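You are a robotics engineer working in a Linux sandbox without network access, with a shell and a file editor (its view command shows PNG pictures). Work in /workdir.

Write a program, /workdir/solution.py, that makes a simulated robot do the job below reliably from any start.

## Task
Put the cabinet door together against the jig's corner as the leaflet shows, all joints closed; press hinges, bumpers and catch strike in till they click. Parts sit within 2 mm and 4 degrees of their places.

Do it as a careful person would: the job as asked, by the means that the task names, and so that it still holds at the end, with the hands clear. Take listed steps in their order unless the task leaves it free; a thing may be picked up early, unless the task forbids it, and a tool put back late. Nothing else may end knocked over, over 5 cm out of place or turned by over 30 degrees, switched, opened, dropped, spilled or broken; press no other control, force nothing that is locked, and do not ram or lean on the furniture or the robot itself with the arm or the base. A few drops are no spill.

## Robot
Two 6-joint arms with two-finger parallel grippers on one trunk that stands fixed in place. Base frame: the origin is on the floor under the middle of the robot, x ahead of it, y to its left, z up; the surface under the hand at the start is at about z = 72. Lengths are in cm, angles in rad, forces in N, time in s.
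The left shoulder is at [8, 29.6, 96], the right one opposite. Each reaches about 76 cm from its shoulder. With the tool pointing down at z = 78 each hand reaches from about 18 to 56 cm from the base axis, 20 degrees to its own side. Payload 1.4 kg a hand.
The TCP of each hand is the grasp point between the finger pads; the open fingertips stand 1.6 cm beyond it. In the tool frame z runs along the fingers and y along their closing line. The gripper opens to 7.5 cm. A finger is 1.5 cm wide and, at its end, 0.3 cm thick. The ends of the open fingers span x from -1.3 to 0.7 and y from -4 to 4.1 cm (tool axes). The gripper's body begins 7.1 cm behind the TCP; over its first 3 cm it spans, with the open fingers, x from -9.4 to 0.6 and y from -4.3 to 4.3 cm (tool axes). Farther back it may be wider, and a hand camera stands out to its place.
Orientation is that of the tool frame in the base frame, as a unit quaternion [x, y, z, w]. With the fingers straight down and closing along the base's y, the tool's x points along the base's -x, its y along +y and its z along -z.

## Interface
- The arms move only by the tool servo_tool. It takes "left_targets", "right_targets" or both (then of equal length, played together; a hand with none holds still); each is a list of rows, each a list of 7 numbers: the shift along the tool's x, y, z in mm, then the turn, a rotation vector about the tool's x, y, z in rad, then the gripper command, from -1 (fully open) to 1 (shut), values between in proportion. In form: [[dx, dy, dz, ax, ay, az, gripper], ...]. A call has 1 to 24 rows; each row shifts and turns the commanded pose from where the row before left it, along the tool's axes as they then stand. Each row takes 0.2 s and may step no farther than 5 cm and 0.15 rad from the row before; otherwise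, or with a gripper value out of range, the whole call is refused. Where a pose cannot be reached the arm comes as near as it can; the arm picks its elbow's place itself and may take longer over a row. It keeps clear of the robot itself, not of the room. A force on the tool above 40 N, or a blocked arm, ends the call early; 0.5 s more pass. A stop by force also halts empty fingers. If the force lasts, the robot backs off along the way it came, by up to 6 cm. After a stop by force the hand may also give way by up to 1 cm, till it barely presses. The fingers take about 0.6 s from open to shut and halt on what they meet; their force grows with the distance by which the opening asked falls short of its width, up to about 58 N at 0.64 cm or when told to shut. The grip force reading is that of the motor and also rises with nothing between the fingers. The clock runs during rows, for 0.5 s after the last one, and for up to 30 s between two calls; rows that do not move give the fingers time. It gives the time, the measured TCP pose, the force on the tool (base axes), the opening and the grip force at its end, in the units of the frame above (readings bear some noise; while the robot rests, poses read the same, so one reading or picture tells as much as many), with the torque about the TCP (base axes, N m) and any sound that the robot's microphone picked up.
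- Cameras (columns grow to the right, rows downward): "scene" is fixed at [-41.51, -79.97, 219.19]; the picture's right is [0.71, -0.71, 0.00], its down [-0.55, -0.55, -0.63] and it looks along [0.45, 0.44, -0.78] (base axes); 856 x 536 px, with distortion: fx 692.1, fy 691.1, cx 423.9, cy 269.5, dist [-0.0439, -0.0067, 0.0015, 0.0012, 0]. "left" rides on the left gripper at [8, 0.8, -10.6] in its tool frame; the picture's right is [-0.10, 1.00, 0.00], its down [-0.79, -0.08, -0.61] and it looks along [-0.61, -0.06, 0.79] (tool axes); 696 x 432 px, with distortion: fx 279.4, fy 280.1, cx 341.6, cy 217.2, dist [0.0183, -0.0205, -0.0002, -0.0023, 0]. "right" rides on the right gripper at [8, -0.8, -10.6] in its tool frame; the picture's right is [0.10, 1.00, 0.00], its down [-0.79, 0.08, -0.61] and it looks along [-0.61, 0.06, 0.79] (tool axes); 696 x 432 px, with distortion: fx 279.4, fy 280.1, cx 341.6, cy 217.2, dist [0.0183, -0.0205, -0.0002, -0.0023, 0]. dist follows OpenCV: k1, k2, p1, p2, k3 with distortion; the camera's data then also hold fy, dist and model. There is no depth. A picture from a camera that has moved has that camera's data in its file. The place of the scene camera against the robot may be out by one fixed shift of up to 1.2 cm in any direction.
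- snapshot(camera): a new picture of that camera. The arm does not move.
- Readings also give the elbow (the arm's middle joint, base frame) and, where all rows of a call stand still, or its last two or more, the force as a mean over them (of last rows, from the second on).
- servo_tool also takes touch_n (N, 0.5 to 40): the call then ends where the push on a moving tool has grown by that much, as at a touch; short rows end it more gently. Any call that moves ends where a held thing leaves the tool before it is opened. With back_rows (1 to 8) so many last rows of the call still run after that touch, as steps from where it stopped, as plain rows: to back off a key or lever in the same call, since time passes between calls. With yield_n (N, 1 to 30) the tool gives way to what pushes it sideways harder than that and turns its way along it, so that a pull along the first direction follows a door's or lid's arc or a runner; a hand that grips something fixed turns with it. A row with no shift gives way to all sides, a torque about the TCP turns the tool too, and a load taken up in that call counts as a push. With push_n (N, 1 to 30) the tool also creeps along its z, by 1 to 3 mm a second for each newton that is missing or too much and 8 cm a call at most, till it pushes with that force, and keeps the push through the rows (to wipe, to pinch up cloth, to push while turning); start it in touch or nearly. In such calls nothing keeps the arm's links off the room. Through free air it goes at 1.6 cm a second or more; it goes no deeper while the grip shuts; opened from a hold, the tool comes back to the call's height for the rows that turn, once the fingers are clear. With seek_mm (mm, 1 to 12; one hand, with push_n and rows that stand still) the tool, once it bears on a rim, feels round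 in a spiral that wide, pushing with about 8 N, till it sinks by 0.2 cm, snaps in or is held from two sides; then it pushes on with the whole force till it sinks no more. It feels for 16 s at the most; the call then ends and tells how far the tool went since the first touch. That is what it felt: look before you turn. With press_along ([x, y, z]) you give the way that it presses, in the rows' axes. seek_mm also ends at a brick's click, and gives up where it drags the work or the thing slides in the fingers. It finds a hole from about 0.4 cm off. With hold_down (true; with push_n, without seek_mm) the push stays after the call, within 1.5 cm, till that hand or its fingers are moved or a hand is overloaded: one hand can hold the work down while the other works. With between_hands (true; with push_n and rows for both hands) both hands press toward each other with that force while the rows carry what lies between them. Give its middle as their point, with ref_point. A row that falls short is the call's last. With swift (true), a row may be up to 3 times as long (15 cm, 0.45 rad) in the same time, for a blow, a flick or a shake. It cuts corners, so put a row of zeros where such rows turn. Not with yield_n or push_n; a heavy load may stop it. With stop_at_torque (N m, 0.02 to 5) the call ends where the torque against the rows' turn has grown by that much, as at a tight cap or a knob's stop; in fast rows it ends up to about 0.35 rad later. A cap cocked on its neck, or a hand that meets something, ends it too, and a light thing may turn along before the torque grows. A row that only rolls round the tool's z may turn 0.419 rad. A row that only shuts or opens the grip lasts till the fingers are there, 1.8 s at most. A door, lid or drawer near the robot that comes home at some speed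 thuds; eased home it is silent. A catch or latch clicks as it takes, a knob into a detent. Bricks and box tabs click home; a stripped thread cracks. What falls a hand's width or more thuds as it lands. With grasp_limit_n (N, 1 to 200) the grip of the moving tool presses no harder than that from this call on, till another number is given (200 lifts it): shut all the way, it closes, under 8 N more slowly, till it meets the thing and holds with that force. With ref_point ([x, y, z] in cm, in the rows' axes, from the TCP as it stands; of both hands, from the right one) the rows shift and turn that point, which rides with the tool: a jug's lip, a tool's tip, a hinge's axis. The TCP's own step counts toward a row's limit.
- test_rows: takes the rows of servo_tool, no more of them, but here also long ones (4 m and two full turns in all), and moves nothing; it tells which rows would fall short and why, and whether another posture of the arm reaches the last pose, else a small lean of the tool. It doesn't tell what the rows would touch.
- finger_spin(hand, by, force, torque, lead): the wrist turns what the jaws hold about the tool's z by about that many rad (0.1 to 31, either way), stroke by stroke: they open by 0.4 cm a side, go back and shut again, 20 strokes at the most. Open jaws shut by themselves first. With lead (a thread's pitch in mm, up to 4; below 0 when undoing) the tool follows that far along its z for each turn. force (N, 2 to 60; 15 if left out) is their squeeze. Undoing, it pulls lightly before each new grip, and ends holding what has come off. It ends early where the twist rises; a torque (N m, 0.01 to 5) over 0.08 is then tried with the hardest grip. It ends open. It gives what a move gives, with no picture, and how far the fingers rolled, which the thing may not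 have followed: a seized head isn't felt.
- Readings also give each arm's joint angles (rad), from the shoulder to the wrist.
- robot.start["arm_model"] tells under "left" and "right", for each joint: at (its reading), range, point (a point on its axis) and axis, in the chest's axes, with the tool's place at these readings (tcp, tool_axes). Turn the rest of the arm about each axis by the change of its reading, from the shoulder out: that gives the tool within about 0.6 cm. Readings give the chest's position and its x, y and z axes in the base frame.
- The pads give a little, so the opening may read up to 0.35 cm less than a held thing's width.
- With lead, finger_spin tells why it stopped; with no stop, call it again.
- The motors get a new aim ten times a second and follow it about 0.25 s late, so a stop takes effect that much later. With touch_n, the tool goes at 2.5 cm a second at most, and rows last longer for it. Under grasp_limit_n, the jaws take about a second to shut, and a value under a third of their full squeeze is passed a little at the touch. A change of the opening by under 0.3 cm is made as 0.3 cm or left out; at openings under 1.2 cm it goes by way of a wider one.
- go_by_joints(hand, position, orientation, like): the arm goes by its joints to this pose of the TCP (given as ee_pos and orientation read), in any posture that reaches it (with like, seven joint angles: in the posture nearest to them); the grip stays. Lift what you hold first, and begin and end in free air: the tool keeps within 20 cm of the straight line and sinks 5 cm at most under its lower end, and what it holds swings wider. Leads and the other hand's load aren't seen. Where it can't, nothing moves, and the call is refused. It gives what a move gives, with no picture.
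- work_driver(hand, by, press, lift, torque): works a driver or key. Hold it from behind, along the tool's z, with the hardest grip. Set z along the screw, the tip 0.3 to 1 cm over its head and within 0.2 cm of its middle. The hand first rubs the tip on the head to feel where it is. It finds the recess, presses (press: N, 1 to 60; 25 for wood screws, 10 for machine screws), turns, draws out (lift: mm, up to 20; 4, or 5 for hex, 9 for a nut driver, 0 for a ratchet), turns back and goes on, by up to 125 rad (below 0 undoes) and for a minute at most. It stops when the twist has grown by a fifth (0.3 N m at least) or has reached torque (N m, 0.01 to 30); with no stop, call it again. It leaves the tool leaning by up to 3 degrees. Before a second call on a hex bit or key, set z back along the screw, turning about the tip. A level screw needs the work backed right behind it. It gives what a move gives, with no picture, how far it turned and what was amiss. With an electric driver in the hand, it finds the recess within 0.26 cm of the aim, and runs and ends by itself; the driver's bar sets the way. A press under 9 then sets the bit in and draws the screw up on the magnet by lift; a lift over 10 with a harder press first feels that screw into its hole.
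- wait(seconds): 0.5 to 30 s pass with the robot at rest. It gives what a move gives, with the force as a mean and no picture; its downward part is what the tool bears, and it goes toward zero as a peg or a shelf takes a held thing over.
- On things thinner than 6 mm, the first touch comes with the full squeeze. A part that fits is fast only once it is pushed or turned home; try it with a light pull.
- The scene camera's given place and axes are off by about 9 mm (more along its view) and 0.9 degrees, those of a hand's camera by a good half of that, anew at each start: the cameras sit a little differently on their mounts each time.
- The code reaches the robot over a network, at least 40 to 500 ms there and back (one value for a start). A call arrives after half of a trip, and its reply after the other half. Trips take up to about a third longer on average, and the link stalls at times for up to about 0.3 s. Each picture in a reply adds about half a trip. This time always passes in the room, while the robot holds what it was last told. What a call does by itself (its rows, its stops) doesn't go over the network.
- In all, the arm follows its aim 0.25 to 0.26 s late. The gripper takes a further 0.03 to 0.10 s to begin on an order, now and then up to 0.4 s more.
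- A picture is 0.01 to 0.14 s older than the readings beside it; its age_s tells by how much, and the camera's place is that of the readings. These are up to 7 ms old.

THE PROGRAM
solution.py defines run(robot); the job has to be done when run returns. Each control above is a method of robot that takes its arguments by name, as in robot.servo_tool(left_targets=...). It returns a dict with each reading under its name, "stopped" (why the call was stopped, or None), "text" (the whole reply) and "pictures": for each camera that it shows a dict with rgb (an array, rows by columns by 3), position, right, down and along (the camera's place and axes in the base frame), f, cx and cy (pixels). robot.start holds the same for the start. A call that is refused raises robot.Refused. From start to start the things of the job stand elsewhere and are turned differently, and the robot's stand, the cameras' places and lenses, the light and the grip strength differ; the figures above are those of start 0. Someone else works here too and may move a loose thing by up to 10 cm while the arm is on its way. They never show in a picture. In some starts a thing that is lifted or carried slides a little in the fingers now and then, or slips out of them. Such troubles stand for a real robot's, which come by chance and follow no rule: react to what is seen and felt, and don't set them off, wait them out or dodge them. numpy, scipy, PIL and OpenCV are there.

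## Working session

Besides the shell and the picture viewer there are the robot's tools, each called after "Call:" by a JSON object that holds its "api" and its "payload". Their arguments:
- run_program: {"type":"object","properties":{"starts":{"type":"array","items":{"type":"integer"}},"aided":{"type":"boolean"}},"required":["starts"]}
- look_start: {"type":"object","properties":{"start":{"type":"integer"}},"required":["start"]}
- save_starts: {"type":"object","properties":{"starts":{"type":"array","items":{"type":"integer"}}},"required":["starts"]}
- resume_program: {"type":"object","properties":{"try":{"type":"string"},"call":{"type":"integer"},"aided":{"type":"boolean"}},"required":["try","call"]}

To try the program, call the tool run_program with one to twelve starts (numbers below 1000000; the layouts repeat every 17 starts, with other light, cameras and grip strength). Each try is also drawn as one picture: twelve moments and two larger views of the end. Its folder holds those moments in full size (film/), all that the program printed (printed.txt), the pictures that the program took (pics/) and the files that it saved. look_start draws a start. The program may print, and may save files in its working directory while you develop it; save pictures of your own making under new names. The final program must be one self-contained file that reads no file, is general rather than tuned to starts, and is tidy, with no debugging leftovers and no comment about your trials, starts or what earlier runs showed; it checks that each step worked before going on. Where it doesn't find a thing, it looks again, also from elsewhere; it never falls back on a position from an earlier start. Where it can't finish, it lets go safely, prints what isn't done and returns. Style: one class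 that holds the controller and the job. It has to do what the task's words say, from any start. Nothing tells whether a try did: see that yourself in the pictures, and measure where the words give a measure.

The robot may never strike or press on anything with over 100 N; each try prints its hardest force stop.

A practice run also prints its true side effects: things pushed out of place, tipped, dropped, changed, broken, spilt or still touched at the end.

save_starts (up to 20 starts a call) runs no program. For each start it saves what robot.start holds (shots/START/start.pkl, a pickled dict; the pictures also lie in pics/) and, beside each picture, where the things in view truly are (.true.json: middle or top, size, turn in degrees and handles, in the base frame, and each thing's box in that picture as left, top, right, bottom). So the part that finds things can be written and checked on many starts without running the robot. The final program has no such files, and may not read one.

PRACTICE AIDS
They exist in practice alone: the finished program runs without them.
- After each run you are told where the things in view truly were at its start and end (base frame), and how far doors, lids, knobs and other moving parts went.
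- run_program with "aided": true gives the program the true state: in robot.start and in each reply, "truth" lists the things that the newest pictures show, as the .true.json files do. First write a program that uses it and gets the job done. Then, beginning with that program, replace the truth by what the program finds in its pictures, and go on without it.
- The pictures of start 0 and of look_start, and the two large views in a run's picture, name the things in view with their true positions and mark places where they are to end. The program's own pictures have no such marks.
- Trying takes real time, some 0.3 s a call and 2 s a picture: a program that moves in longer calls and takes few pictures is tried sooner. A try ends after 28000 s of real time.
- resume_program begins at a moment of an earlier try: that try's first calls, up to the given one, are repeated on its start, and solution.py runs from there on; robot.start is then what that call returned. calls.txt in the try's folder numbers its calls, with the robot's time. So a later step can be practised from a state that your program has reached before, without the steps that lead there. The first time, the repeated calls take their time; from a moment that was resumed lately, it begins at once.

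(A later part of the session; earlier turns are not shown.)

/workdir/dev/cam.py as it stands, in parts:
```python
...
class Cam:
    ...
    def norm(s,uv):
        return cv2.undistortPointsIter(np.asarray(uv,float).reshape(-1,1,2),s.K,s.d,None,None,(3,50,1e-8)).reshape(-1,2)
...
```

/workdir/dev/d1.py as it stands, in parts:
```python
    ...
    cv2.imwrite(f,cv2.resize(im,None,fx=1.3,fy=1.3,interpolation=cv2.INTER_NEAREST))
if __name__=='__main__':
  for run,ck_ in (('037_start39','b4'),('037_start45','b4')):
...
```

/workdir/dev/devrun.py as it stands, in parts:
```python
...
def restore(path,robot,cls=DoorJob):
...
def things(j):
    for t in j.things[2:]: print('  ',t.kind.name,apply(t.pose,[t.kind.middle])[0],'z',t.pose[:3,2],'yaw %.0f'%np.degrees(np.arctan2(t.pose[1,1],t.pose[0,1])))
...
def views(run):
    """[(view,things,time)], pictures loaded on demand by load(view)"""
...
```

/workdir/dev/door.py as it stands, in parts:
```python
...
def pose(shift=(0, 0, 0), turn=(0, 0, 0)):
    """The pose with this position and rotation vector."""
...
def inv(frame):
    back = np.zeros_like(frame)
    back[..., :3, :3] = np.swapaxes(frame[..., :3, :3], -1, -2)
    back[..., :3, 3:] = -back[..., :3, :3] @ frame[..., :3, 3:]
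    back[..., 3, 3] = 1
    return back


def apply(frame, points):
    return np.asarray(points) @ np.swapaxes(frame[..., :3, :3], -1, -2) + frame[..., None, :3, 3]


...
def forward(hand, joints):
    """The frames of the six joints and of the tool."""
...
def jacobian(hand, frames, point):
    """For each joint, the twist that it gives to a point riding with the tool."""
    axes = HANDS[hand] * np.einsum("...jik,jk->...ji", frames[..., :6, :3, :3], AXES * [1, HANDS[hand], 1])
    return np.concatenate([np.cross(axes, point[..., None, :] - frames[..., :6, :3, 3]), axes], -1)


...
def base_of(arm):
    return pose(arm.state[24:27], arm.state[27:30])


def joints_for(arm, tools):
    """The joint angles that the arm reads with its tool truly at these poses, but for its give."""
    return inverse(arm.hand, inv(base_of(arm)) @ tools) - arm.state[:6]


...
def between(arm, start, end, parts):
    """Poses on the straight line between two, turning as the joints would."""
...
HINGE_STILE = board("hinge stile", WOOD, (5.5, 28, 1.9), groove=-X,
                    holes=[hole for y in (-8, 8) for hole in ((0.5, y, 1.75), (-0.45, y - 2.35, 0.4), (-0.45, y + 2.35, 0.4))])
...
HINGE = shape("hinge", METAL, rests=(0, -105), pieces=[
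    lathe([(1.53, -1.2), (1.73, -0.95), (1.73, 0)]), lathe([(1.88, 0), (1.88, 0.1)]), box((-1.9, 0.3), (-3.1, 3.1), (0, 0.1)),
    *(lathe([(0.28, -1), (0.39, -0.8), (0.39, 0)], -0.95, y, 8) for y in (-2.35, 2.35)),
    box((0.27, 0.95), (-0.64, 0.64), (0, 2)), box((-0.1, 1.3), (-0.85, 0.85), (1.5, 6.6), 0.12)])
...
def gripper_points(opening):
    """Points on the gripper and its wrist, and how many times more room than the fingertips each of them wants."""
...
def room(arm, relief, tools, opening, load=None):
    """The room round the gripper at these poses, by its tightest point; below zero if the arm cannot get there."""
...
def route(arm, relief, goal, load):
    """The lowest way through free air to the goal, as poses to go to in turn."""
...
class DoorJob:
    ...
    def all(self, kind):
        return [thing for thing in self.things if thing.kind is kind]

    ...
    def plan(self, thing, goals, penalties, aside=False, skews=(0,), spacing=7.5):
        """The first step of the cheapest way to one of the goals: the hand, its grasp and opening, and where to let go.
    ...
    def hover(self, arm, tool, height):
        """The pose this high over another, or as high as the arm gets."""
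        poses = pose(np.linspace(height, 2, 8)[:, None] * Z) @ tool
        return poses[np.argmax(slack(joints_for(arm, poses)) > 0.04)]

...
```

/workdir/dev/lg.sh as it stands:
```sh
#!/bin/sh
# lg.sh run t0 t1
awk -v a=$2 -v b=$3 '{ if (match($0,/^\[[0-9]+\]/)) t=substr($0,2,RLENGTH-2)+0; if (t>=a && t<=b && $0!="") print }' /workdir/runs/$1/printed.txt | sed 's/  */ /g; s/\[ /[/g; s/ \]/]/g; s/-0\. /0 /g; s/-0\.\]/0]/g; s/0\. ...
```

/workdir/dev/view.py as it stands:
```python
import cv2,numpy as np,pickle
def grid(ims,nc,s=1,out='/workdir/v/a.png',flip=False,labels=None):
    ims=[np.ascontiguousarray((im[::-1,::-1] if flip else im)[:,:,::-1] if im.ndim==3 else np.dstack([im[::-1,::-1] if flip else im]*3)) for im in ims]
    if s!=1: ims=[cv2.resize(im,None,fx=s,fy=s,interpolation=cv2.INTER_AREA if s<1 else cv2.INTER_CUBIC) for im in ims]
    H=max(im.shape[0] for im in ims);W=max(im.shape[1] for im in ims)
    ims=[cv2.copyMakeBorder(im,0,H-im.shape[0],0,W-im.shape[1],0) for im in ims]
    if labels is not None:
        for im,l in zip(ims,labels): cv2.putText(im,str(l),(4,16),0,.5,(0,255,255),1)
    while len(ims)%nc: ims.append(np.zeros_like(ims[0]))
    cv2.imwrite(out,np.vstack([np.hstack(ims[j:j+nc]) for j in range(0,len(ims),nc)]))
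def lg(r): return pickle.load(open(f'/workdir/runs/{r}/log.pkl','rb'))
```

```bash
cd /workdir; dev/lg.sh 037_start50 1030 1660 330 | grep -v "find hinge 0\.[0-4]" | head -90
```

```text
[1030] plan hinge r 59.3 = 1.5+1.0+1.4+55.4 stage [-1.5 -52.5 1.3] -0.3 z [-0.02 0 -1.] [0 0 -1.] cam 0.0 -0.0 w 1.7 1.9 
[1030] plan hinge r 59.3 = 1.5+1.0+1.4+55.4 stage [-1.5 -52.5 1.3] -0.3 z [-0.02 0 -1.] [0 0 -1.] cam 0.0 -0.0 w 1.7 1.9 
[1051] fit hinge 0.91 [0.07 -0.02 0.47 -0.05 0 0.] [-2.93 -55.79 1.92]
[1060] closed 1.74 [0.05 0.04 0.09 0 0 0.]
[1063] fit hinge 0.99 [0.08 0.01 -0.96 0.06 -0.1 0.] [-2.82 -55.74 4.78]
[1063] in hand True 1.71 [1.45 -0.03 3.9]
[1071] fit hinge 1.08 [-0.01 0.09 -0.15 -0.11 0 0.] [-1.74 -52.45 3.9]
[1071] in hand True 1.71 [1.97 -0.02 3.59]
[1078] put 0.23 [-0.08 -0.1 0.26 -0.01 0 0]
[1083] plan hinge r 46.8 = 7.9+1.8+4.1+33.0 stage [-1.5 -52.5 0.6] 1.0 z [0 -0.71 -0.71] [0 -0.87 -0.5] cam -0.7 0.9 w 1.7 1.1 
[1098] fit hinge 0.43 [-0.13 0.29 0.33 0 0.03 0] [-1.74 -52.34 1.59]
[1113] closed 1.72 [0.03 -0.07 -0.08 0 0 0.]
[1116] fit hinge 0.2 [-0.02 0.04 -0.17 0.01 0 0] [-1.6 -52.29 5.11]
[1116] in hand False 1.72 [1.27 0 5.02]
[1123] STOPPED stopped in row 22 (right hand): the force on the tool passed its limit at 42 N (the readings are from after the stop); the commanded pose is now the measured one []
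[1124] FAILED the right hand was None
[1132] fit hinge 0.17 [0.01 -0.12 -0.05 0.05 0 0] [-1.84 -52.34 4.18]
[1132] in hand False 1.72 [1.27 0 5.02]
[1144] put 0.35 [0.33 0.08 0.44 -0.02 -0.01 0.02]
[1147] STOPPED None ["right hand out of reach, approached as far as the arm can: row 1 (row 1: the arm can't take that pose from this posture; short by 0.0 cm and 0.052 rad)"]
[1160] find hinge 0.99 [-1.82 -51.81 1.57] [-0.05 0.95 -0.29]
[1160] find hinge 0.64 [-0.4 -64.96 0.31] [-0.05 0.01 1.]
[1160] plan hinge r 46.7 = 7.7+1.8+4.1+33.0 stage [-1.5 -52.5 0.6] 1.0 z [0.06 -0.73 -0.68] [0 -0.87 -0.5] cam -0.7 0.9 w 1.7 1.1 
[1175] fit hinge 0.42 [-0.02 0.09 -0.01 0.01 0.05 0.] [-1.84 -51.72 1.56]
[1186] closed 1.74 [-0.02 0.06 -0.1 0 0 0]
[1189] fit hinge 0.21 [0.02 -0.02 -0.06 0.04 0 0.] [-2.04 -51.84 5.11]
[1189] in hand False 1.74 [1.3 0 5.17]
[1201] fit hinge 0.5 [-0.03 -0.09 0.11 -0.02 0 0.] [-1.8 -52.7 2.92]
[1201] in hand True 1.72 [1.28 -0.01 5.08]
[1206] put 0.32 [0.27 0.22 0.31 0 0 0]
[1211] plan hinge r 33.4 = 1.8+1.0+1.2+29.3 stage [-1.5 -52.5 0.6] 1.0 z [0 -0.26 -0.97] [-0.13 0.22 -0.97] cam 0.3 0.3 w 1.7 1.1 
[1220] fit hinge 1.11 [-0.04 -0.17 0.84 0.02 0.02 -0.01] [-1.34 -52.39 1.44]
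[1227] closed 1.74 [0.25 0.06 -0.06 0 -0.01 0]
[1230] fit hinge 1.04 [0.06 0.05 -0.16 0.02 -0.01 0.] [-0.95 -52.27 5.02]
[1230] in hand True 1.74 [0.59 0.03 5.06]
[1240] fit hinge 1.03 [-0.03 0.01 0.04 0 0 0.] [-1.56 -52.62 3.26]
[1240] in hand True 1.74 [0.63 0.05 5.02]
[1246] put 0.61 [0.19 -0.03 0.6 0 -0.01 0.]
[1251] plan hinge r 20.8 = 7.0+1.0+12.8+0.0 GOAL [-2.2 -6. 1.9] 1.0 z [0.4 -0.69 -0.61] [0.79 0 -0.61] cam -0.8 -0.8 w 1.7 1.9 
[1260] fit hinge 0.86 [-0.08 -0.06 0.31 -0.01 0 0.01] [-1.51 -52.6 0.91]
[1268] closed 1.74 [0.02 -0.04 0.13 0 -0.01 0]
[1271] fit hinge 0.42 [0.02 -0.06 -0.06 -0.01 -0.01 0] [-1.56 -52.77 4.75]
[1271] in hand True 1.74 [0.08 0.02 4.73]
[1284] fit hinge 0.0 [-0.09 0 -0.3 0 0 0.] [-2.34 -6.33 4.12]
[1284] in hand False 1.74 [0.08 0.02 4.73]
[1298] fit hinge stile 0.74 [0.24 -0.08 -0.02 -0.01 0.01 0] [-2.51 -14.08 0.93]
[1298] fit hinge 0.0 [0.18 0 0 0 0 0.] [-2.69 -6. 3.01]
[1298] at [-0.81 0.3 0.] way [0.97 0.26 0.] turn [0.73 -1.33 -0.06]
[1320] touched 0 [-0.51 0.38 0.02]
[1339] swept [-0.44 0.3 -0.22]
[1342] wiggled [-0.49 0.36 -0.15]
[1346] wiggled [-0.44 0.31 -0.04]
[1347] fit hinge stile 0.69 [0.22 0.03 -0.01 -0.01 0.01 0.] [-2.53 -13.97 0.94]
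[1347] at [-0.44 0.2 -0.07] way [0.97 0.26 0.] turn [0.13 -0.27 4.7]
[1381] touched 0 [-0.37 -0.37 0.12]
[1400] swept [-0.3 -0.05 -0.28]
[1401] wiggled [-0.26 0.04 -0.12]
[1403] fit hinge stile 0.71 [0.18 0.09 0 -0.01 0.01 0] [-2.57 -13.91 0.95]
[1403] at [-0.25 -0.01 -0.12] way [0.97 0.26 0.] turn [0.45 -0.36 0.4]
[1425] touched 0.12 [-0.38 -0.29 -0.08]
[1443] swept [-0.31 -0.1 -0.33]
[1445] wiggled [-0.18 0 -0.17]
[1446] fit hinge stile 0.72 [0.27 0.12 -0.05 -0.01 0.01 0] [-2.48 -13.88 0.9]
[1446] at [-0.28 -0.01 -0.14] way [0.97 0.26 0.] turn [0.23 -0.39 0.16]
[1453] touched -0.12 [-0.44 -0.08 -0.02]
[1472] swept [-0.26 -0.01 -0.3]
[1480] wiggled [-0.14 0.09 -0.33]
[1484] wiggled [-0.03 0.03 -0.18]
[1485] fit hinge stile 0.76 [0.25 -0.08 -0.02 -0.01 0.01 0.] [-2.5 -14.08 0.93]
[1485] at [0.1 0.2 -0.22] way [0.97 0.26 0.] turn [0.13 -0.44 4.01]
[1522] touched 0 [-0.2 -0.41 -0.06]
[1540] swept [0.08 -0.23 -0.32]
[1558] swept [0.09 -0.37 -1.27]
[1560] press 6 [0.04 0.04 0.3] [0.6, 0.8, 8.8]
[1561] press 12 [0.06 0.22 0.19] [-0.5, 0.0, 13.6]
[1563] STOPPED stopped in row 4 (right hand): the arm was blocked; the commanded pose is now the measured one []
[1564] press 17 [-0.09 0.07 0.55] [0.5, 1.9, -0.7]
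[1569] fingertips 0 [0.22 -0.13 -0.97] 7.468947355344325
[1586] fit hinge stile 0.97 [-0.09 0.07 0.02 0 0 0.] [-2.84 -14.27 0.97]
[1586] fit hinge 0.78 [0.1 -0.03 0 0 0 0.] [-2.26 -6.3 1.92]
[1596] press 6 [0.14 -0.08 0.32] [1.0, -0.2, 8.4]
[1598] press 12 [0.13 -0.2 0.26] [-0.5, 0.3, 14.3]
[1599] press 17 [0.25 -0.17 0.26] [0.2, 0.9, 19.2]
[1601] HEARD heard: snap []
[1601] press 22 [0.06 -0.04 0.] [0.8, -1.4, 25.2]
CHECKPOINT h1 call 820 t 1606.6
 cpu 167 rss 340
[1607] plan hinge r 45.5 = 6.4+1.8+1.3+36.1 stage [-1.5 -52.5 1.3] -0.3 z [0.19 0.52 -0.83] [0 -0.54 -0.84] cam 0.6 0.5 w 1.7 2.5 SKEW -10
[1641] STOPPED stopped in row 2 (right hand): the force on the tool passed its limit at 40 N (the readings are from after the stop); the commanded pose is now the measured one []
[1642] FAILED the right hand was None
```

```bash
cd /workdir; ls runs/037_start50 runs/037_start50/film; awk '$0 ~ /11[12][0-9]\./' runs/037_start50/calls.txt | cut -c1-300 | head; dev/lg.sh 037_start50 1640 1830 250 | grep -v "find hinge 0\.[0-4]" | head -24
```

```text
runs/037_start50:
calls.txt
ck_b1.pkl
ck_b2.pkl
ck_b3.pkl
ck_b4.pkl
ck_b5.pkl
ck_b6.pkl
ck_b7.pkl
ck_cal.pkl
ck_clear.pkl
ck_crash.pkl
ck_h1.pkl
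ck_x.pkl
film
film.png
pics
printed.txt
solution.py
views.pkl

runs/037_start50/film:
00_0s.png
01_47s.png
02_116s.png
03_210s.png
04_298s.png
05_458s.png
06_629s.png
07_909s.png
08_1063s.png
09_1316s.png
10_1546s.png
11_1819s.png
623 1110.1 s servo_tool
624 1111.4 s servo_tool
625 1112.9 s servo_tool
626 1115.2 s servo_tool
627 1116.3 s wait
628 1116.5 s snapshot
629 1122.9 s servo_tool
630 1123.8 s go_by_joints
631 1125.0 s servo_tool
632 1126.9 s servo_tool
[1641] STOPPED stopped in row 2 (right hand): the force on the tool passed its limit at 40 N (the readings are from after the stop); the commanded pose is now the measured one []
[1642] FAILED the right hand was None
[1646] restless 0.3141655614480988
[1652] find hinge 0.8 [16.46 -36.68 1.05] [-0.18 -0.95 -0.26]
[1652] find hinge 0.78 [16.8 -36.87 0.93] [-0.22 -0.93 -0.28]
[1652] FAILED no hand gets the hinge to its place
[1672] find hinge 0.81 [16.64 -36.83 0.89] [-0.22 -0.94 -0.26]
[1672] find hinge 0.79 [16.29 -36.73 1.19] [-0.16 -0.95 -0.28]
[1672] plan hinge r 49.0 = 12.4+2.2+1.9+32.5 stage [-1.5 -52.5 1.3] -0.3 z [0.28 0.69 -0.67] [0.64 -0.37 -0.67] cam -0.7 -0.7 w 1.7 1.2 SKEW -10
[1699] restless 0.2887905815638735
[1700] restless 0.5551576352712815
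[1701] fit hinge 0.2 [0.83 1.37 -0.26 0.03 -0.01 -0.04] [17.47 -35.47 0.63]
[1722] find hinge 0.81 [16.39 -36.59 0.91] [-0.16 -0.93 -0.32]
[1722] find hinge 0.65 [16.07 -37.18 1.63] [-0.19 -0.96 -0.2]
[1722] plan hinge r 49.6 = 8.9+2.2+2.5+36.1 stage [-1.5 -52.5 1.3] -0.3 z [0.22 0.64 -0.73] [0 -0.63 -0.78] cam 0.7 0.6 w 1.7 1.2 SKEW -10
[1746] restless 0.19748417658131368
[1747] fit hinge 1.03 [0.29 -0.31 0.84 0.05 0 -0.04] [16.68 -36.9 1.75]
[1766] closed 1.72 [0.27 0.02 0.3 0 -0.01 0.]
[1770] fit hinge 0.94 [0.08 0.23 -0.38 -0.14 0.06 0.01] [16.81 -36.96 3.53]
[1770] in hand True 1.71 [1.74 0 3.69]
[1775] STOPPED stopped in row 16 (right hand): the force on the tool passed its limit at 40 N (the readings are from after the stop); the commanded pose is now the measured one []
[1776] FAILED the right hand was None
[1796] STOPPED stopped in row 19 (right hand): the force on the tool passed its limit at 40 N (the readings are from after the stop); the commanded pose is now the measured one []
Not done: the right hand was stopped (right hand): the force on the tool passed its limit at 40 N (the readings are from after the stop); the commanded pose is now the measured one.
```

View /workdir/runs/037_start50/film.png

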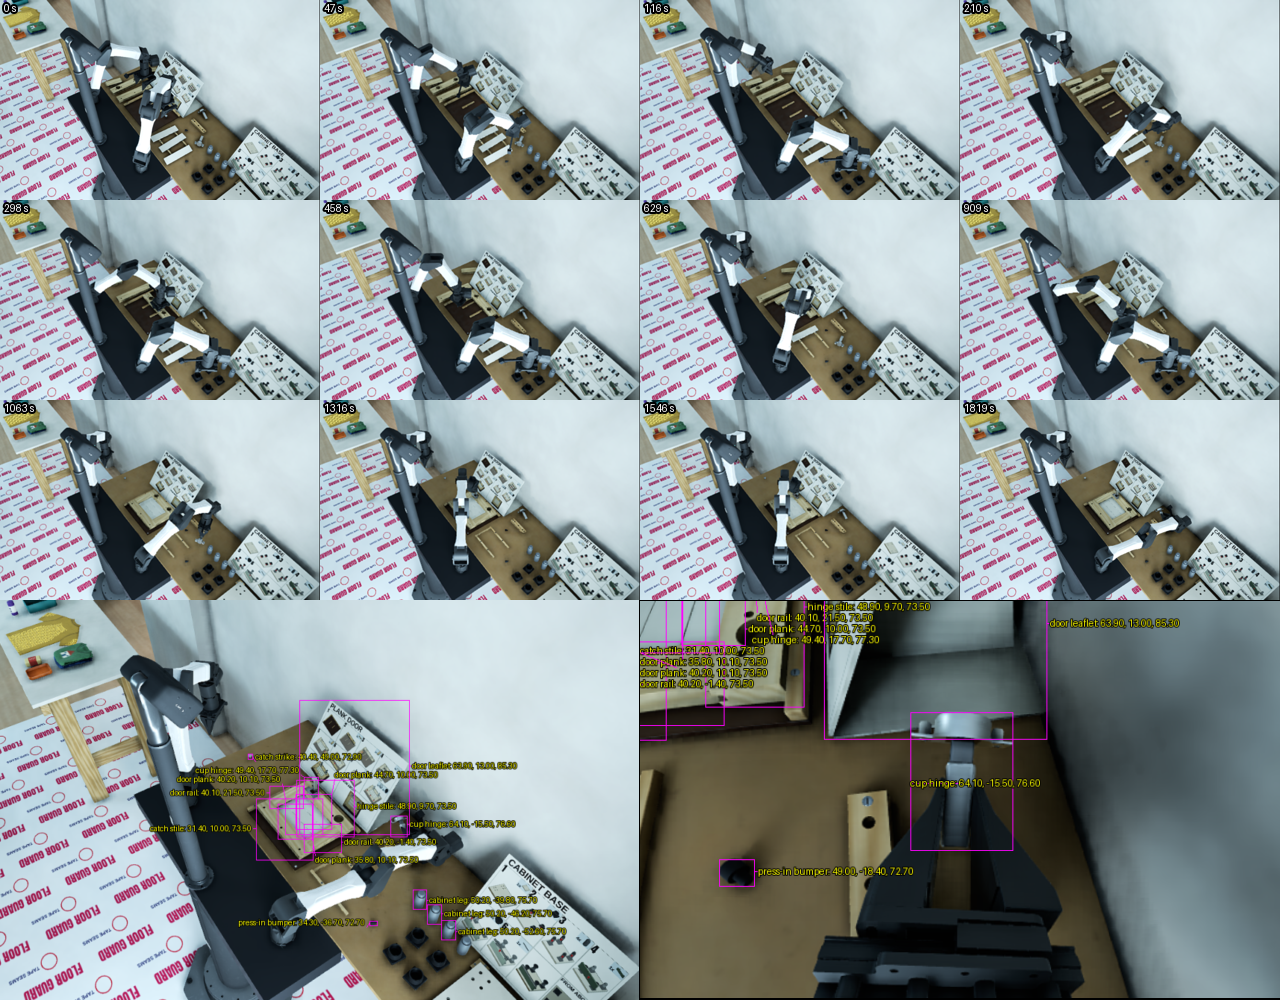

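```bash
cd /workdir/dev; grep -n "" ../runs/037_start34/calls.txt | sed -n '804,812p'; cat > d2.py <<'E'
from devrun import *
def info(j,arm,path,load=None):
    relief=j.relief()
    q=joints_for(arm,path); r=room(arm,relief,path,arm.opening,load)
    for i,(p,a,b) in enumerate(zip(path,q,r)):
        fr=forward(arm.hand,a); J=jacobian(arm.hand,fr,fr[-1,:3,3]).T*np.repeat([.01,1],3)[:,None]
        F=np.linalg.inv(J.T)[:3]
        pts=apply(p,gripper_points(arm.opening)[0])
        fw=(base_of(arm)@fr)[:,:3,3]
        print(i,p[:3,3],p[:3,2],'q',a,'room %.2f'%b,'gain %.0f'%np.linalg.norm(F,2),'wall %.1f'%(j.wall-pts[:,0].max()),'wrist',fw[3],fw[4])
if __name__=='__main__':
    j=restore('/workdir/runs/037_start34/ck_b7.pkl',None)
    stile=j.all(HINGE_STILE)[0];goal=stile.pose@pose([[.5,8,.95]])
    t=j.all(HINGE)[1] if j.all(HINGE)[1].pose[0,3]>5 else j.all(HINGE)[0]
    st=j.plan(t,goal,np.zeros(1));arm=st.arm;arm.opening=st.opening
    g=j.hover(arm,t.pose@st.take,5)
    way=route(arm,j.relief(),g,None);print(len(way),j.wall,j.things[1].pose[:3,3])
    info(j,arm,np.concatenate([between(arm,a,b,np.linspace(0,1,8)) for a,b in zip(way,way[1:])]))
    j=restore('/workdir/runs/037_start50/ck_x.pkl',None);print(j.wall);info(j,j.right,j.right.tool[None]);print(j.reply['text'])
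E
python3 d2.py
```

```text
804:804 1488.3 s wait
805:805 1488.4 s snapshot
806:806 1490.4 s wait
807:807 1503.1 s servo_tool
808:808 1509.6 s servo_tool
809:809 1510.5 s go_by_joints
810:810 1516.8 s servo_tool
811:811 1518.0 s wait
812:812 1518.1 s snapshot
[1490] plan hinge r 54.2 = 7.0+4.2+4.5+38.6 stage [-16.5   7.5   1.3] -0.3 z [ 0.33 -0.55 -0.77] [ 0.21  0.61 -0.77] cam -0.6 -0.6 w 1.25 1.9 
2 21.5 [  2.52 -12.61  -0.6 ]
0 [-23.54 -13.64   4.97] [-0.49  0.01 -0.87] q [ 1.06  1.34  0.57  1.5   1.15 -0.53] room -1.00 gain 29 wall 31.8 wrist [-14.49  -7.59  26.95] [-15.39  -9.38  19.83]
1 [-18.66 -18.02   5.24] [-0.34  0.   -0.94] q [ 0.95  1.15  0.92  1.28  1.31 -0.32] room 0.32 gain 14 wall 28.5 wrist [-11.04 -12.58  28.04] [-11.87 -13.9   20.8 ]
2 [-13.78 -22.39   5.51] [-0.18 -0.02 -0.98] q [ 0.84  1.05  1.08  1.16  1.47 -0.12] room 0.50 gain 12 wall 24.8 wrist [ -7.73 -17.47  28.95] [ -8.4  -18.35  21.63]
3 [ -8.91 -26.77   5.78] [-0.03 -0.08 -1.  ] q [0.72 0.99 1.17 1.06 1.63 0.08] room 0.50 gain 11 wall 20.1 wrist [ -4.62 -22.19  29.69] [ -5.01 -22.68  22.32]
4 [ -4.03 -31.15   6.05] [ 0.1  -0.17 -0.98] q [0.61 0.96 1.2  0.99 1.79 0.28] room 0.50 gain 10 wall 16.0 wrist [ -1.71 -26.64  30.21] [ -1.73 -26.78  22.81]
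5 [  0.85 -35.53   6.31] [ 0.22 -0.28 -0.94] q [0.51 0.97 1.18 0.94 1.95 0.49] room 0.25 gain 11 wall 12.9 wrist [  1.08 -30.68  30.46] [  1.49 -30.58  23.07]
6 [  5.72 -39.91   6.58] [ 0.29 -0.41 -0.86] q [0.42 1.02 1.1  0.91 2.11 0.71] room -0.48 gain 12 wall 8.0 wrist [  3.88 -34.24  30.35] [  4.72 -33.99  23.  ]
7 [ 10.6  -44.28   6.85] [ 0.33 -0.55 -0.77] q [0.34 1.12 0.92 0.94 2.27 0.95] room 0.25 gain 14 wall 4.0 wrist [  6.92 -37.27  29.83] [  8.12 -36.97  22.54]
20.75
0 [ 13.36 -41.35   6.09] [ 0.16  0.83 -0.53] q [-0.05  1.54  0.51  0.84  0.6   1.8 ] room 0.50 gain 37 wall 4.2 wrist [  8.71 -57.29  18.25] [ 10.52 -57.48  11.07]
time: 1797.8
left_ee_pos: [25.84, 51.15, 92.44]
left_orientation: [-0.296, 0.955, 0.025, 0.003]
left_ft_force: [-0.1, 0.3, -1.2]
left_mean force: [0.07, 0.09, -0.11]
left_moment: [-0.01, -0.02, -0.01]
left_opening: 0.0
left_finger_force: 39.0
left_joint angles: [-0.768, 0.227, 0.0, 1.791, 1.094, 1.613, -0.168]
left_elbow: [11.7, 35.49, 121.7]
right_ee_pos: [64.16, -16.57, 78.83]
right_orientation: [0.66, 0.579, 0.389, -0.279]
right_ft_force: [-1.6, 0.8, 0.8]
right_mean force: [7.68, -1.01, -3.19]
right_moment: [0.09, -0.06, 0.05]
right_opening: 1.71
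right_finger_force: 49.8
right_joint angles: [-0.047, 1.539, 0.0, 0.494, 0.838, 0.597, 1.796]
right_elbow: [34.4, -31.29, 96.79]
chest position: [-0.0, 0.01, 95.98]
chest axes: [[1.0, 0.0, 0.0], [0.0, 1.0, 0.0], [0.0, 0.0, 1.0]]
stops so far: 6, the hardest at 42 N
```

```bash
cd /workdir; dev/lg.sh 037_start37 1183 1400 260 | grep -v "find hinge 0\.[0-4]" | head -60
```

```text
[1183] plan hinge r 46.0 = 5.3+2.3+5.6+32.8 stage [-16.5 12.5 1.3] -0.3 z [0.7 0.02 -0.71] [0.35 0.61 -0.71] cam -0.7 -0.7 w 1.7 1.9 
[1183] plan hinge r 46.0 = 5.3+2.3+5.6+32.8 stage [-16.5 12.5 1.3] -0.3 z [0.7 0.02 -0.71] [0.35 0.61 -0.71] cam -0.7 -0.7 w 1.7 1.9 
[1196] fit hinge 0.39 [-0.28 0.04 0.11 0 0.01 0] [-9.16 -58.85 1.64]
[1204] closed 1.72 [0.05 -0.02 0.09 0 0 0.]
[1208] fit hinge 0.04 [0.05 0.02 -0.11 0 0.02 0.] [-9.46 -58.73 5.07]
[1208] in hand False 1.72 [1.45 0 6.07]
[1218] fit hinge 0.54 [0.02 0.08 -0.1 -0.01 0.01 0.] [-16.5 12.2 3.69]
[1218] in hand True 1.72 [1.48 -0.01 6.14]
[1225] put 0.24 [0.24 0.35 0.33 0.01 0 0]
[1230] plan hinge l 24.4 = 5.6+2.3+1.3+15.2 stage [-11.5 20 0.6] 1.0 z [0.31 0.53 -0.79] [0 0.92 -0.38] cam -0.6 0.9 w 1.7 1.1 
[1247] fit hinge 0.6 [-0.46 -0.36 0.24 0 0.01 0.] [-16.75 12.43 1.5]
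[1255] closed 1.7 [0.04 0.08 0.02 0 0 0.]
[1258] fit hinge 0.51 [0.05 0.04 -0.49 -0.06 0.03 0] [-16.7 12.64 4.96]
[1258] in hand True 1.7 [1.56 0.02 6.02]
[1268] fit hinge 0.38 [0.02 -0.04 0.03 -0.02 0 0] [-11.77 19.94 3.24]
[1268] in hand True 1.7 [1.62 0 5.96]
[1279] put 0.37 [0.33 0.19 0.41 0.02 0 -0.01]
[1284] plan hinge l 7.7 = 3.3+1.0+3.4+0.0 GOAL [-2.2 -6. 1.9] 1.0 z [0 -0.38 -0.92] [0.38 0 -0.92] cam -0.4 -0.4 w 1.7 1.1 
[1292] fit hinge 0.92 [0.08 0.13 0.53 -0.04 0 0.] [-11.04 20.34 1.13]
[1302] closed 1.73 [0.01 0.07 0.03 0 0 0.]
[1306] fit hinge 0.89 [-0.02 -0.23 -0.35 -0.02 0 0.] [-11.28 19.97 4.43]
[1306] in hand True 1.72 [0.03 0 5.15]
[1312] fit hinge 0.26 [-0.1 0.01 0 0 0.03 0] [-2.3 -6.08 4.59]
[1312] in hand False 1.72 [0.03 0 5.15]
[1323] fit hinge stile 0.92 [0.07 0.06 0 0 0 0] [-2.68 -13.94 0.95]
[1323] fit hinge 0.71 [0.07 0 0 0 0 0.] [-3.23 -6.18 3.1]
[1323] at [-1.1 0.06 0] way [0.97 0.26 0.] turn [0.08 0.2 0.16]
[1329] touched 0 [-0.49 -0.11 -0.04]
[1333] swept [0.09 0.04 -0.8]
[1335] press 6 [0.07 -0.03 0.02] [1.3, -0.2, 7.1]
[1336] press 12 [0.18 -0.06 0] [1.6, -1.1, 12.9]
[1338] press 17 [0.09 -0.16 -0.06] [5.0, -2.1, 16.5]
[1339] press 22 [0.01 0.09 -0.26] [0.9, -0.2, 21.2]
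[1341] press 26 [0.04 0.11 -0.25] [-2.8, 0.7, 25.3]
[1343] press 30 [0.71 -0.13 0.8] [-3.2, 1.0, 5.5]
[1344] press 34 [0.78 -0.18 0.61] [-4.0, 0.4, 9.6]
[1351] fingertips 0 [0.36 -0.01 -0.93] 9.415667916992405
[1358] fit hinge stile 0.64 [-0.27 0.03 -0.05 0 0 0.01] [-3.02 -13.97 0.9]
[1358] fit hinge 0.0 [0.03 0 0 0 0 0.] [-2.57 -5.96 1.85]
[1358] FAILED the hinge isn't in its hole
[1367] find hinge 0.74 [0.01 -7.99 3.33] [-0.97 -0.01 -0.25]
[1367] find hinge 0.71 [0.01 -8.04 3.18] [-0.98 0 -0.19]
[1367] find hinge 0.57 [1.08 -8.25 3.26] [-0.98 0.02 -0.21]
[1367] plan hinge l 25.7 = 6.3+2.2+2.3+15.0 stage [-11.5 20 0.6] 1.0 z [0.7 0.1 -0.71] [0 0.87 -0.5] cam -0.7 0.9 w 1.7 1.1 
[1383] fit hinge 0.0 [0 0 0 0 0 0.] [0.01 -7.99 3.33]
[1399] find hinge 0.85 [-0.02 -8.15 3.28] [-0.97 0 -0.24]
[1399] find hinge 0.76 [-0.03 -7.94 3.39] [-0.97 0.01 -0.26]
[1399] find hinge 0.6 [1.06 -8.09 3.16] [-0.96 0.01 -0.28]
[1399] plan hinge l 24.6 = 5.1+2.2+2.3+15.0 stage [-11.5 20 0.6] 1.0 z [0.69 -0.02 -0.72] [0 0.87 -0.5] cam -0.7 0.9 w 1.7 1.9 
```

```bash
cd /workdir; dev/lg.sh 037_start35 1167 1660 230 | grep -v "find .* 0\.[0-4]" | head -130
```

```text
[1167] plan hinge r 18.7 = 6.8+1.0+10.8+0.0 GOAL [-2.2 -6. 1.9] 1.0 z [0.79 0.01 -0.62] [0.79 0 -0.61] cam -0.8 -0.8 w 1.7 1.9 
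[1167] plan hinge r 43.9 = 4.3+2.3+6.4+31.0 stage [-16.5 12.5 1.3] -0.3 z [0.3 -0.56 -0.77] [0.3 0.53 -0.79] cam -0.6 -0.6 w 1.7 1.9 
[1167] plan hinge r 18.7 = 6.8+1.0+10.8+0.0 GOAL [-2.2 -6. 1.9] 1.0 z [0.79 0.01 -0.62] [0.79 0 -0.61] cam -0.8 -0.8 w 1.7 1.9 
[1187] fit hinge 0.39 [0.09 0.07 -0.19 0 -0.02 -0.01] [-2.94 -39.58 0.62]
[1196] closed 1.73 [-0.03 -0.15 -0.04 0 0 0]
[1200] fit hinge 0.8 [-0.14 0.04 0.12 0.01 0 0] [-3.31 -39.96 4.37]
[1200] in hand True 1.73 [0.19 -0.01 4.38]
[1207] fit hinge 0.0 [-0.01 0.01 0 0 0.02 0] [-2.19 -6.33 4.54]
[1207] in hand False 1.73 [0.19 -0.01 4.38]
[1219] fit hinge stile 0.79 [0.19 -0.07 -0.09 -0.01 0.01 0.] [-2.56 -14.07 0.86]
[1219] fit hinge 0.01 [0.12 0 0 0 0 0.] [-2.88 -6.08 2.96]
[1219] at [-0.91 0.24 0.] way [0.97 0.26 0.] turn [0.82 -1. -0.08]
[1229] touched 0 [-0.28 0.27 -0.03]
[1236] swept [-0.09 -0.05 -0.86]
[1237] press 6 [0.05 0.09 0.15] [3.6, 4.9, 5.1]
[1239] press 12 [-0.03 0.24 0.05] [-0.1, 0.4, 13.0]
[1241] HEARD heard: snap []
[1241] STOPPED stopped in row 4 (right hand): the arm was blocked; the commanded pose is now the measured one []
[1242] press 17 [-0.04 0.02 -0.04] [-6.9, -9.2, 1.6]
CHECKPOINT h1 call 649 t 1248.6
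 cpu 136 rss 340
[1249] plan hinge r 34.8 = 1.7+2.3+3.0+27.9 stage [-1.5 -52.5 0.6] 1.0 z [0.3 -0.56 -0.77] [0.8 0.46 -0.38] cam 0.6 -0.9 w 1.7 1.9 
[1262] fit hinge 1.04 [0.04 0.05 0.12 0.01 0.04 -0.02] [-0.59 -55.03 1.77]
[1279] closed 1.73 [-0.2 -0.11 0.15 -0.01 0.02 0.01]
[1282] fit hinge 0.91 [0.12 -0.09 -0.24 0 0 0.01] [-1.39 -55.28 4.27]
[1282] in hand True 1.73 [2.02 -0.02 5.58]
[1292] fit hinge 0.66 [0.06 0.07 0.08 0.01 -0.02 0] [-2.08 -52.1 2.87]
[1292] in hand True 1.73 [1.99 -0.02 5.55]
[1299] put 0.14 [0.71 -0.07 0.19 -0.01 -0.03 0.01]
[1304] plan hinge r 20.5 = 2.2+1.0+1.7+15.5 stage [-1.5 -52.5 0.6] 1.0 z [0.11 0.07 -0.99] [-0.07 -0.11 -0.99] cam -0.1 -0.1 w 1.7 1.9 
[1316] fit hinge 0.99 [-0.08 -0.21 0.84 0 -0.01 -0.02] [-0.87 -52.75 1.44]
[1326] closed 1.73 [0 -0.06 -0.11 0 0 0.]
[1329] fit hinge 1.02 [0 0.08 -0.18 0.01 0 0.] [-0.84 -52.81 5.07]
[1329] in hand True 1.73 [0.94 0.04 4.95]
[1339] fit hinge 0.41 [-0.05 -0.1 -0.08 0 0 0.] [-1.68 -52.79 3.18]
[1339] in hand True 1.73 [1.02 0.04 5.03]
[1343] put 0.56 [0.07 0.01 0.56 0 0 0]
[1349] plan hinge r 7.3 = 3.4+1.0+2.9+0.0 GOAL [-2.3 -22.1 1.9] 1.0 z [0.19 0.33 -0.92] [0.38 0 -0.92] cam -0.4 -0.4 w 1.7 1.9 
[1361] fit hinge 0.98 [-0.12 -0.2 0.63 0.02 0 0.01] [-1.65 -52.71 1.23]
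[1368] closed 1.73 [0.01 0 -0.17 0 0 0]
[1372] fit hinge 0.88 [0.03 0.07 -0.05 0.02 -0.01 0] [-1.81 -52.63 4.66]
[1372] in hand True 1.73 [0.29 -0.01 4.81]
[1378] fit hinge 0.39 [-0.03 0.01 0 0 0.04 0.] [-2.4 -22.44 4.68]
[1378] in hand True 1.73 [0.13 -0.02 4.82]
[1387] fit hinge stile 0.91 [0.25 -0.11 -0.15 0 0.01 0.] [-2.57 -14.18 0.8]
[1387] fit hinge 0.7 [0.27 0 0 0 0 0.] [-2.88 -22.31 2.97]
[1387] at [-0.82 0.08 0.] way [0.97 0.26 0.] turn [0.16 -0.69 -0.11]
[1394] touched 0 [-0.42 0.14 -0.01]
[1399] swept [0.14 0.01 -0.92]
[1401] press 6 [0.03 0.01 0.09] [-4.1, -1.4, 6.3]
[1402] press 12 [0.02 0.2 0.05] [1.3, 0.3, 13.9]
[1404] press 17 [0.06 0.04 -0.02] [0.2, 1.0, 18.4]
[1405] HEARD heard: snap []
[1405] press 22 [-0.13 0.09 -0.21] [0.7, 1.2, 22.7]
CHECKPOINT h2 call 731 t 1412.8
 cpu 150 rss 340
[1413] plan catch strike r 19.8 = 10.1+1.3+8.4+0.0 GOAL [-21.2 -14. 2.3] 1.0 z [0.61 0.02 -0.79] [0.16 0.59 -0.79] cam -0.6 -0.6 w 1.8 1.9 
[1426] fit catch strike 0.56 [0.24 0.15 0 0 0 0.] [15.71 -49.99 0.22]
[1445] closed 1.63 [-0.09 0.02 -0.2 0 0 0.]
[1449] fit catch strike 0.0 [-0.07 0 -0.21 0 0 0.] [15.33 -49.96 3.78]
[1449] in hand False 1.63 [-0.82 0 1.41]
[1461] fit catch strike 0.93 [0.04 0.09 0.33 -0.03 0.01 0.] [-21.25 -14.1 5.52]
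[1461] in hand True 1.63 [-0.95 0.01 1.06]
[1472] fit catch stile 0.6 [-0.12 0.14 0.03 -0.01 0 0] [-20.37 -13.86 0.98]
[1472] fit catch strike 0.78 [0.11 0.41 0 0 0 0.] [-21.1 -14.03 2.73]
[1472] at [-0.09 -0.31 0.] way [0.26 0.97 0.] turn [1.77 -0.99 0.14]
[1478] touched 0 [-0.46 -0.05 0.02]
[1482] swept [0.33 -0.08 -0.29]
[1484] wiggled [0.36 -0.08 -0.31]
[1486] wiggled [0.34 -0.09 -0.33]
[1489] wiggled [0.36 -0.13 -0.31]
[1492] wiggled [0.35 -0.09 -0.36]
[1497] fingertips 1 [0.13 0.22 -0.97] 4.363015939645892
[1503] fit catch stile 0.76 [-0.03 0.04 0.11 0 0 0] [-20.28 -13.96 1.06]
[1503] fit catch strike 1.11 [0.06 0.23 0 0 0 0.] [-21.22 -13.73 2.01]
[1510] press 6 [0.01 0.09 0.25] [-0.6, -1.5, 7.5]
[1512] press 12 [0.04 0.09 0.18] [-1.0, -1.3, 15.2]
[1513] press 17 [-0.02 0.15 0.13] [-0.9, 0.6, 20.1]
[1515] HEARD heard: snap []
[1515] press 22 [-0.06 0.01 -0.04] [-0.5, 0.3, 24.7]
CHECKPOINT h3 call 787 t 1520.9
 cpu 158 rss 340
[1521] plan bumper l 20.4 = 2.9+2.3+1.8+13.4 stage [-16.5 7.5 0.3] 1.0 z [0.36 -0.61 -0.71] [0.35 -0.61 -0.71] cam 0.7 -0.7 w 1.4 0.6 
[1521] plan bumper r 35.0 = 2.2+0.8+1.6+30.4 stage [-16.5 -50 0.1] 0.0 z [-0.1 -0.6 -0.79] [0 -0.61 -0.79] cam 0.6 0.6 w 1.4 0.6 
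[1521] plan bumper l 18.1 = 2.9+2.3+1.8+11.1 stage [-16.5 7.5 0.3] 1.0 z [0.36 -0.61 -0.71] [0.35 -0.61 -0.71] cam 0.7 -0.7 w 1.4 0.6 
[1548] fit bumper 0.69 [0.12 0.3 0 0 0 -0.05] [-23.71 17.83 0.1]
[1568] ground 1.3213427995228242
[1570] fit bumper 0.41 [-0.22 0.23 0 0 0 0.03] [-23.93 18.06 1.42]
[1584] closed 0.0 [-0.12 -0.12 -0.06 0 0 0.]
[1586] FAILED the fingers missed the bumper
[1598] find bumper 0.75 [-23.75 17.92 -0.01] [-0.44 0.9 0.]
[1598] plan bumper l 19.6 = 4.4+2.3+1.8+11.1 stage [-16.5 7.5 0.3] 1.0 z [0.31 -0.64 -0.71] [0.35 -0.61 -0.71] cam 0.7 -0.7 w 1.4 0.6 
[1612] fit bumper 0.77 [0.07 0.05 0 0 0 0.07] [-23.69 17.96 -0.01]
[1630] ground 1.3825776483906496
[1631] fit bumper 0.34 [-0.38 0.36 0 0 0 -0.02] [-24.07 18.32 1.37]
[1642] closed 0.0 [0.13 0.12 -0.17 0.01 0 0.]
[1644] FAILED the fingers missed the bumper
[1656] find bumper 0.82 [-23.75 17.93 -0.06] [-0.48 0.88 0.]
[1656] plan bumper l 27.4 = 12.3+2.4+1.7+11.1 stage [-24. 12.5 0.3] 1.0 z [0.34 -0.62 -0.71] [0.35 -0.61 -0.71] cam -0.7 0.7 w 1.4 0.6 
```

```bash
cd /workdir/dev; grep -E " 13(3[4-9]|4[0-9])\." ../runs/037_start37/calls.txt | tr '\n' ';'; echo;  grep -E " 15(4[6-9]|[5-8][0-9])\." ../runs/037_start35/calls.txt | tr '\n' ';'; echo; cat v2.py; cat > d3.py <<'E'
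from devrun import *
for v in views(sys.argv[1]):
    if float(sys.argv[2])<=v.time<=float(sys.argv[3]): print(round(v.time),v.hand,v.joints,(v.pose@inv(v.mount))[:3].T.ravel(),v.file[-14:])
E
python3 d3.py 037_start35 1540 1700; python3 v2.py 037_start35 1548 1570 1674 1693
```

```text
730 1334.6 s servo_tool;731 1336.1 s servo_tool;732 1337.6 s servo_tool;733 1339.2 s servo_tool;734 1340.7 s servo_tool;735 1342.7 s servo_tool;736 1344.2 s servo_tool;737 1347.1 s servo_tool;738 1348.7 s servo_tool;
791 1547.2 s servo_tool;792 1548.4 s wait;793 1548.7 s snapshot;794 1551.2 s servo_tool;795 1552.5 s servo_tool;796 1553.9 s servo_tool;797 1556.3 s servo_tool;798 1557.7 s servo_tool;799 1559.1 s servo_tool;800 1560.5 s servo_tool;801 1561.8 s servo_tool;802 1563.2 s servo_tool;803 1564.6 s servo_tool;804 1566.0 s servo_tool;805 1568.3 s servo_tool;806 1569.6 s wait;807 1569.9 s snapshot;808 1571.5 s servo_tool;809 1572.9 s servo_tool;810 1574.3 s servo_tool;811 1575.7 s servo_tool;812 1577.1 s servo_tool;813 1578.7 s servo_tool;814 1580.0 s servo_tool;815 1581.4 s servo_tool;816 1582.8 s servo_tool;817 1584.4 s servo_tool;818 1585.9 s servo_tool;819 1587.3 s servo_tool;820 1589.7 s servo_tool;
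from devrun import *
from view import grid as show
def bright(im): return np.clip(255*(im/255.*(90/max(np.median(im),20)))**.8,0,255).astype(np.uint8)
def over(v,ts=None,s=1,kinds=None):
    load(v);im=cv2.resize(bright(v.rgb),None,fx=s,fy=s,interpolation=cv2.INTER_CUBIC)
    for t in (v.things if ts is None else ts):
        k,f=t.kind,t.pose
        if kinds and k.name not in kinds: continue
        e=silhouette(v,k.pieces,inv(v.pose)@f) if k.rims is None else k.rims
        sp,ok=project(v,apply(f,e[:,0]))
        for p in (sp[ok]+.5)*s-.5: cv2.circle(im,(int(round(p[0])),int(round(p[1]))),int(s>1.5),(255,0,0),-1)
    return im
if __name__=='__main__':
    V=views(sys.argv[1])
    if len(sys.argv)==2: print([(i,round(v.time),v.hand[0]) for i,v in enumerate(V)]);sys.exit()
    T=[float(a) for a in sys.argv[2:]]; W=[min(V,key=lambda v:abs(v.time-t)) for t in T]
    show([over(v) for v in W],min(2,len(W)) if len(W)<5 else 3,1 if len(W)<5 else .75,labels=['%.0f'%v.time for v in W])
1548 left [-0.83  0.67  2.21  0.59  0.8   1.17] [  0.35  -0.61   0.71  -0.87  -0.5   -0.     0.35  -0.61  -0.71 -24.5   18.62   6.3 ] s/850_left.png
1570 left [-0.83  0.86  2.1   0.56  0.78  1.11] [  0.32  -0.6    0.73  -0.88  -0.47   0.     0.34  -0.65  -0.68 -24.02  18.95   2.5 ] s/865_left.png
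1593 left [-0.89  0.49  2.18  0.7   1.06  1.17] [  0.43  -0.75   0.5   -0.87  -0.5   -0.     0.25  -0.43  -0.87 -26.56  22.85   7.95] s/881_left.png
1598 left [-0.24  0.21  2.24  0.66  1.79  1.34] [  0.01  -0.97  -0.26  -1.    -0.01  -0.01   0.     0.26  -0.97 -24.11  17.28   9.71] s/884_left.png
1612 left [-0.82  0.71  2.12  0.68  0.82  1.09] [  0.3   -0.64   0.71  -0.9   -0.43  -0.     0.31  -0.64  -0.71 -24.37  18.9    6.17] s/888_left.png
1631 left [-0.85  0.84  2.14  0.5   0.77  1.15] [  0.35  -0.59   0.73  -0.86  -0.51  -0.     0.37  -0.63  -0.68 -24.05  19.28   2.45] s/901_left.png
1651 left [-0.9   0.5   2.17  0.71  1.06  1.15] [  0.43  -0.76   0.5   -0.87  -0.49  -0.01   0.25  -0.43  -0.87 -26.77  23.2    7.97] s/915_left.png
1656 left [-0.25  0.2   2.25  0.66  1.79  1.32] [  0.    -0.97  -0.26  -1.    -0.    -0.01   0.01   0.26  -0.97 -24.27  17.47   9.7 ] s/918_left.png
1674 left [-0.62  0.43  2.27  0.6   0.76 -1.73] [ -0.33   0.63  -0.7    0.88   0.47   0.     0.33  -0.62  -0.71 -24.45  19.1    5.75] s/923_left.png
1693 left [-0.6   0.61  2.27  0.43  0.76 -1.74] [ -0.32   0.63  -0.71   0.89   0.45   0.01   0.32  -0.63  -0.7  -23.9   18.79   0.93] s/936_left.png
```

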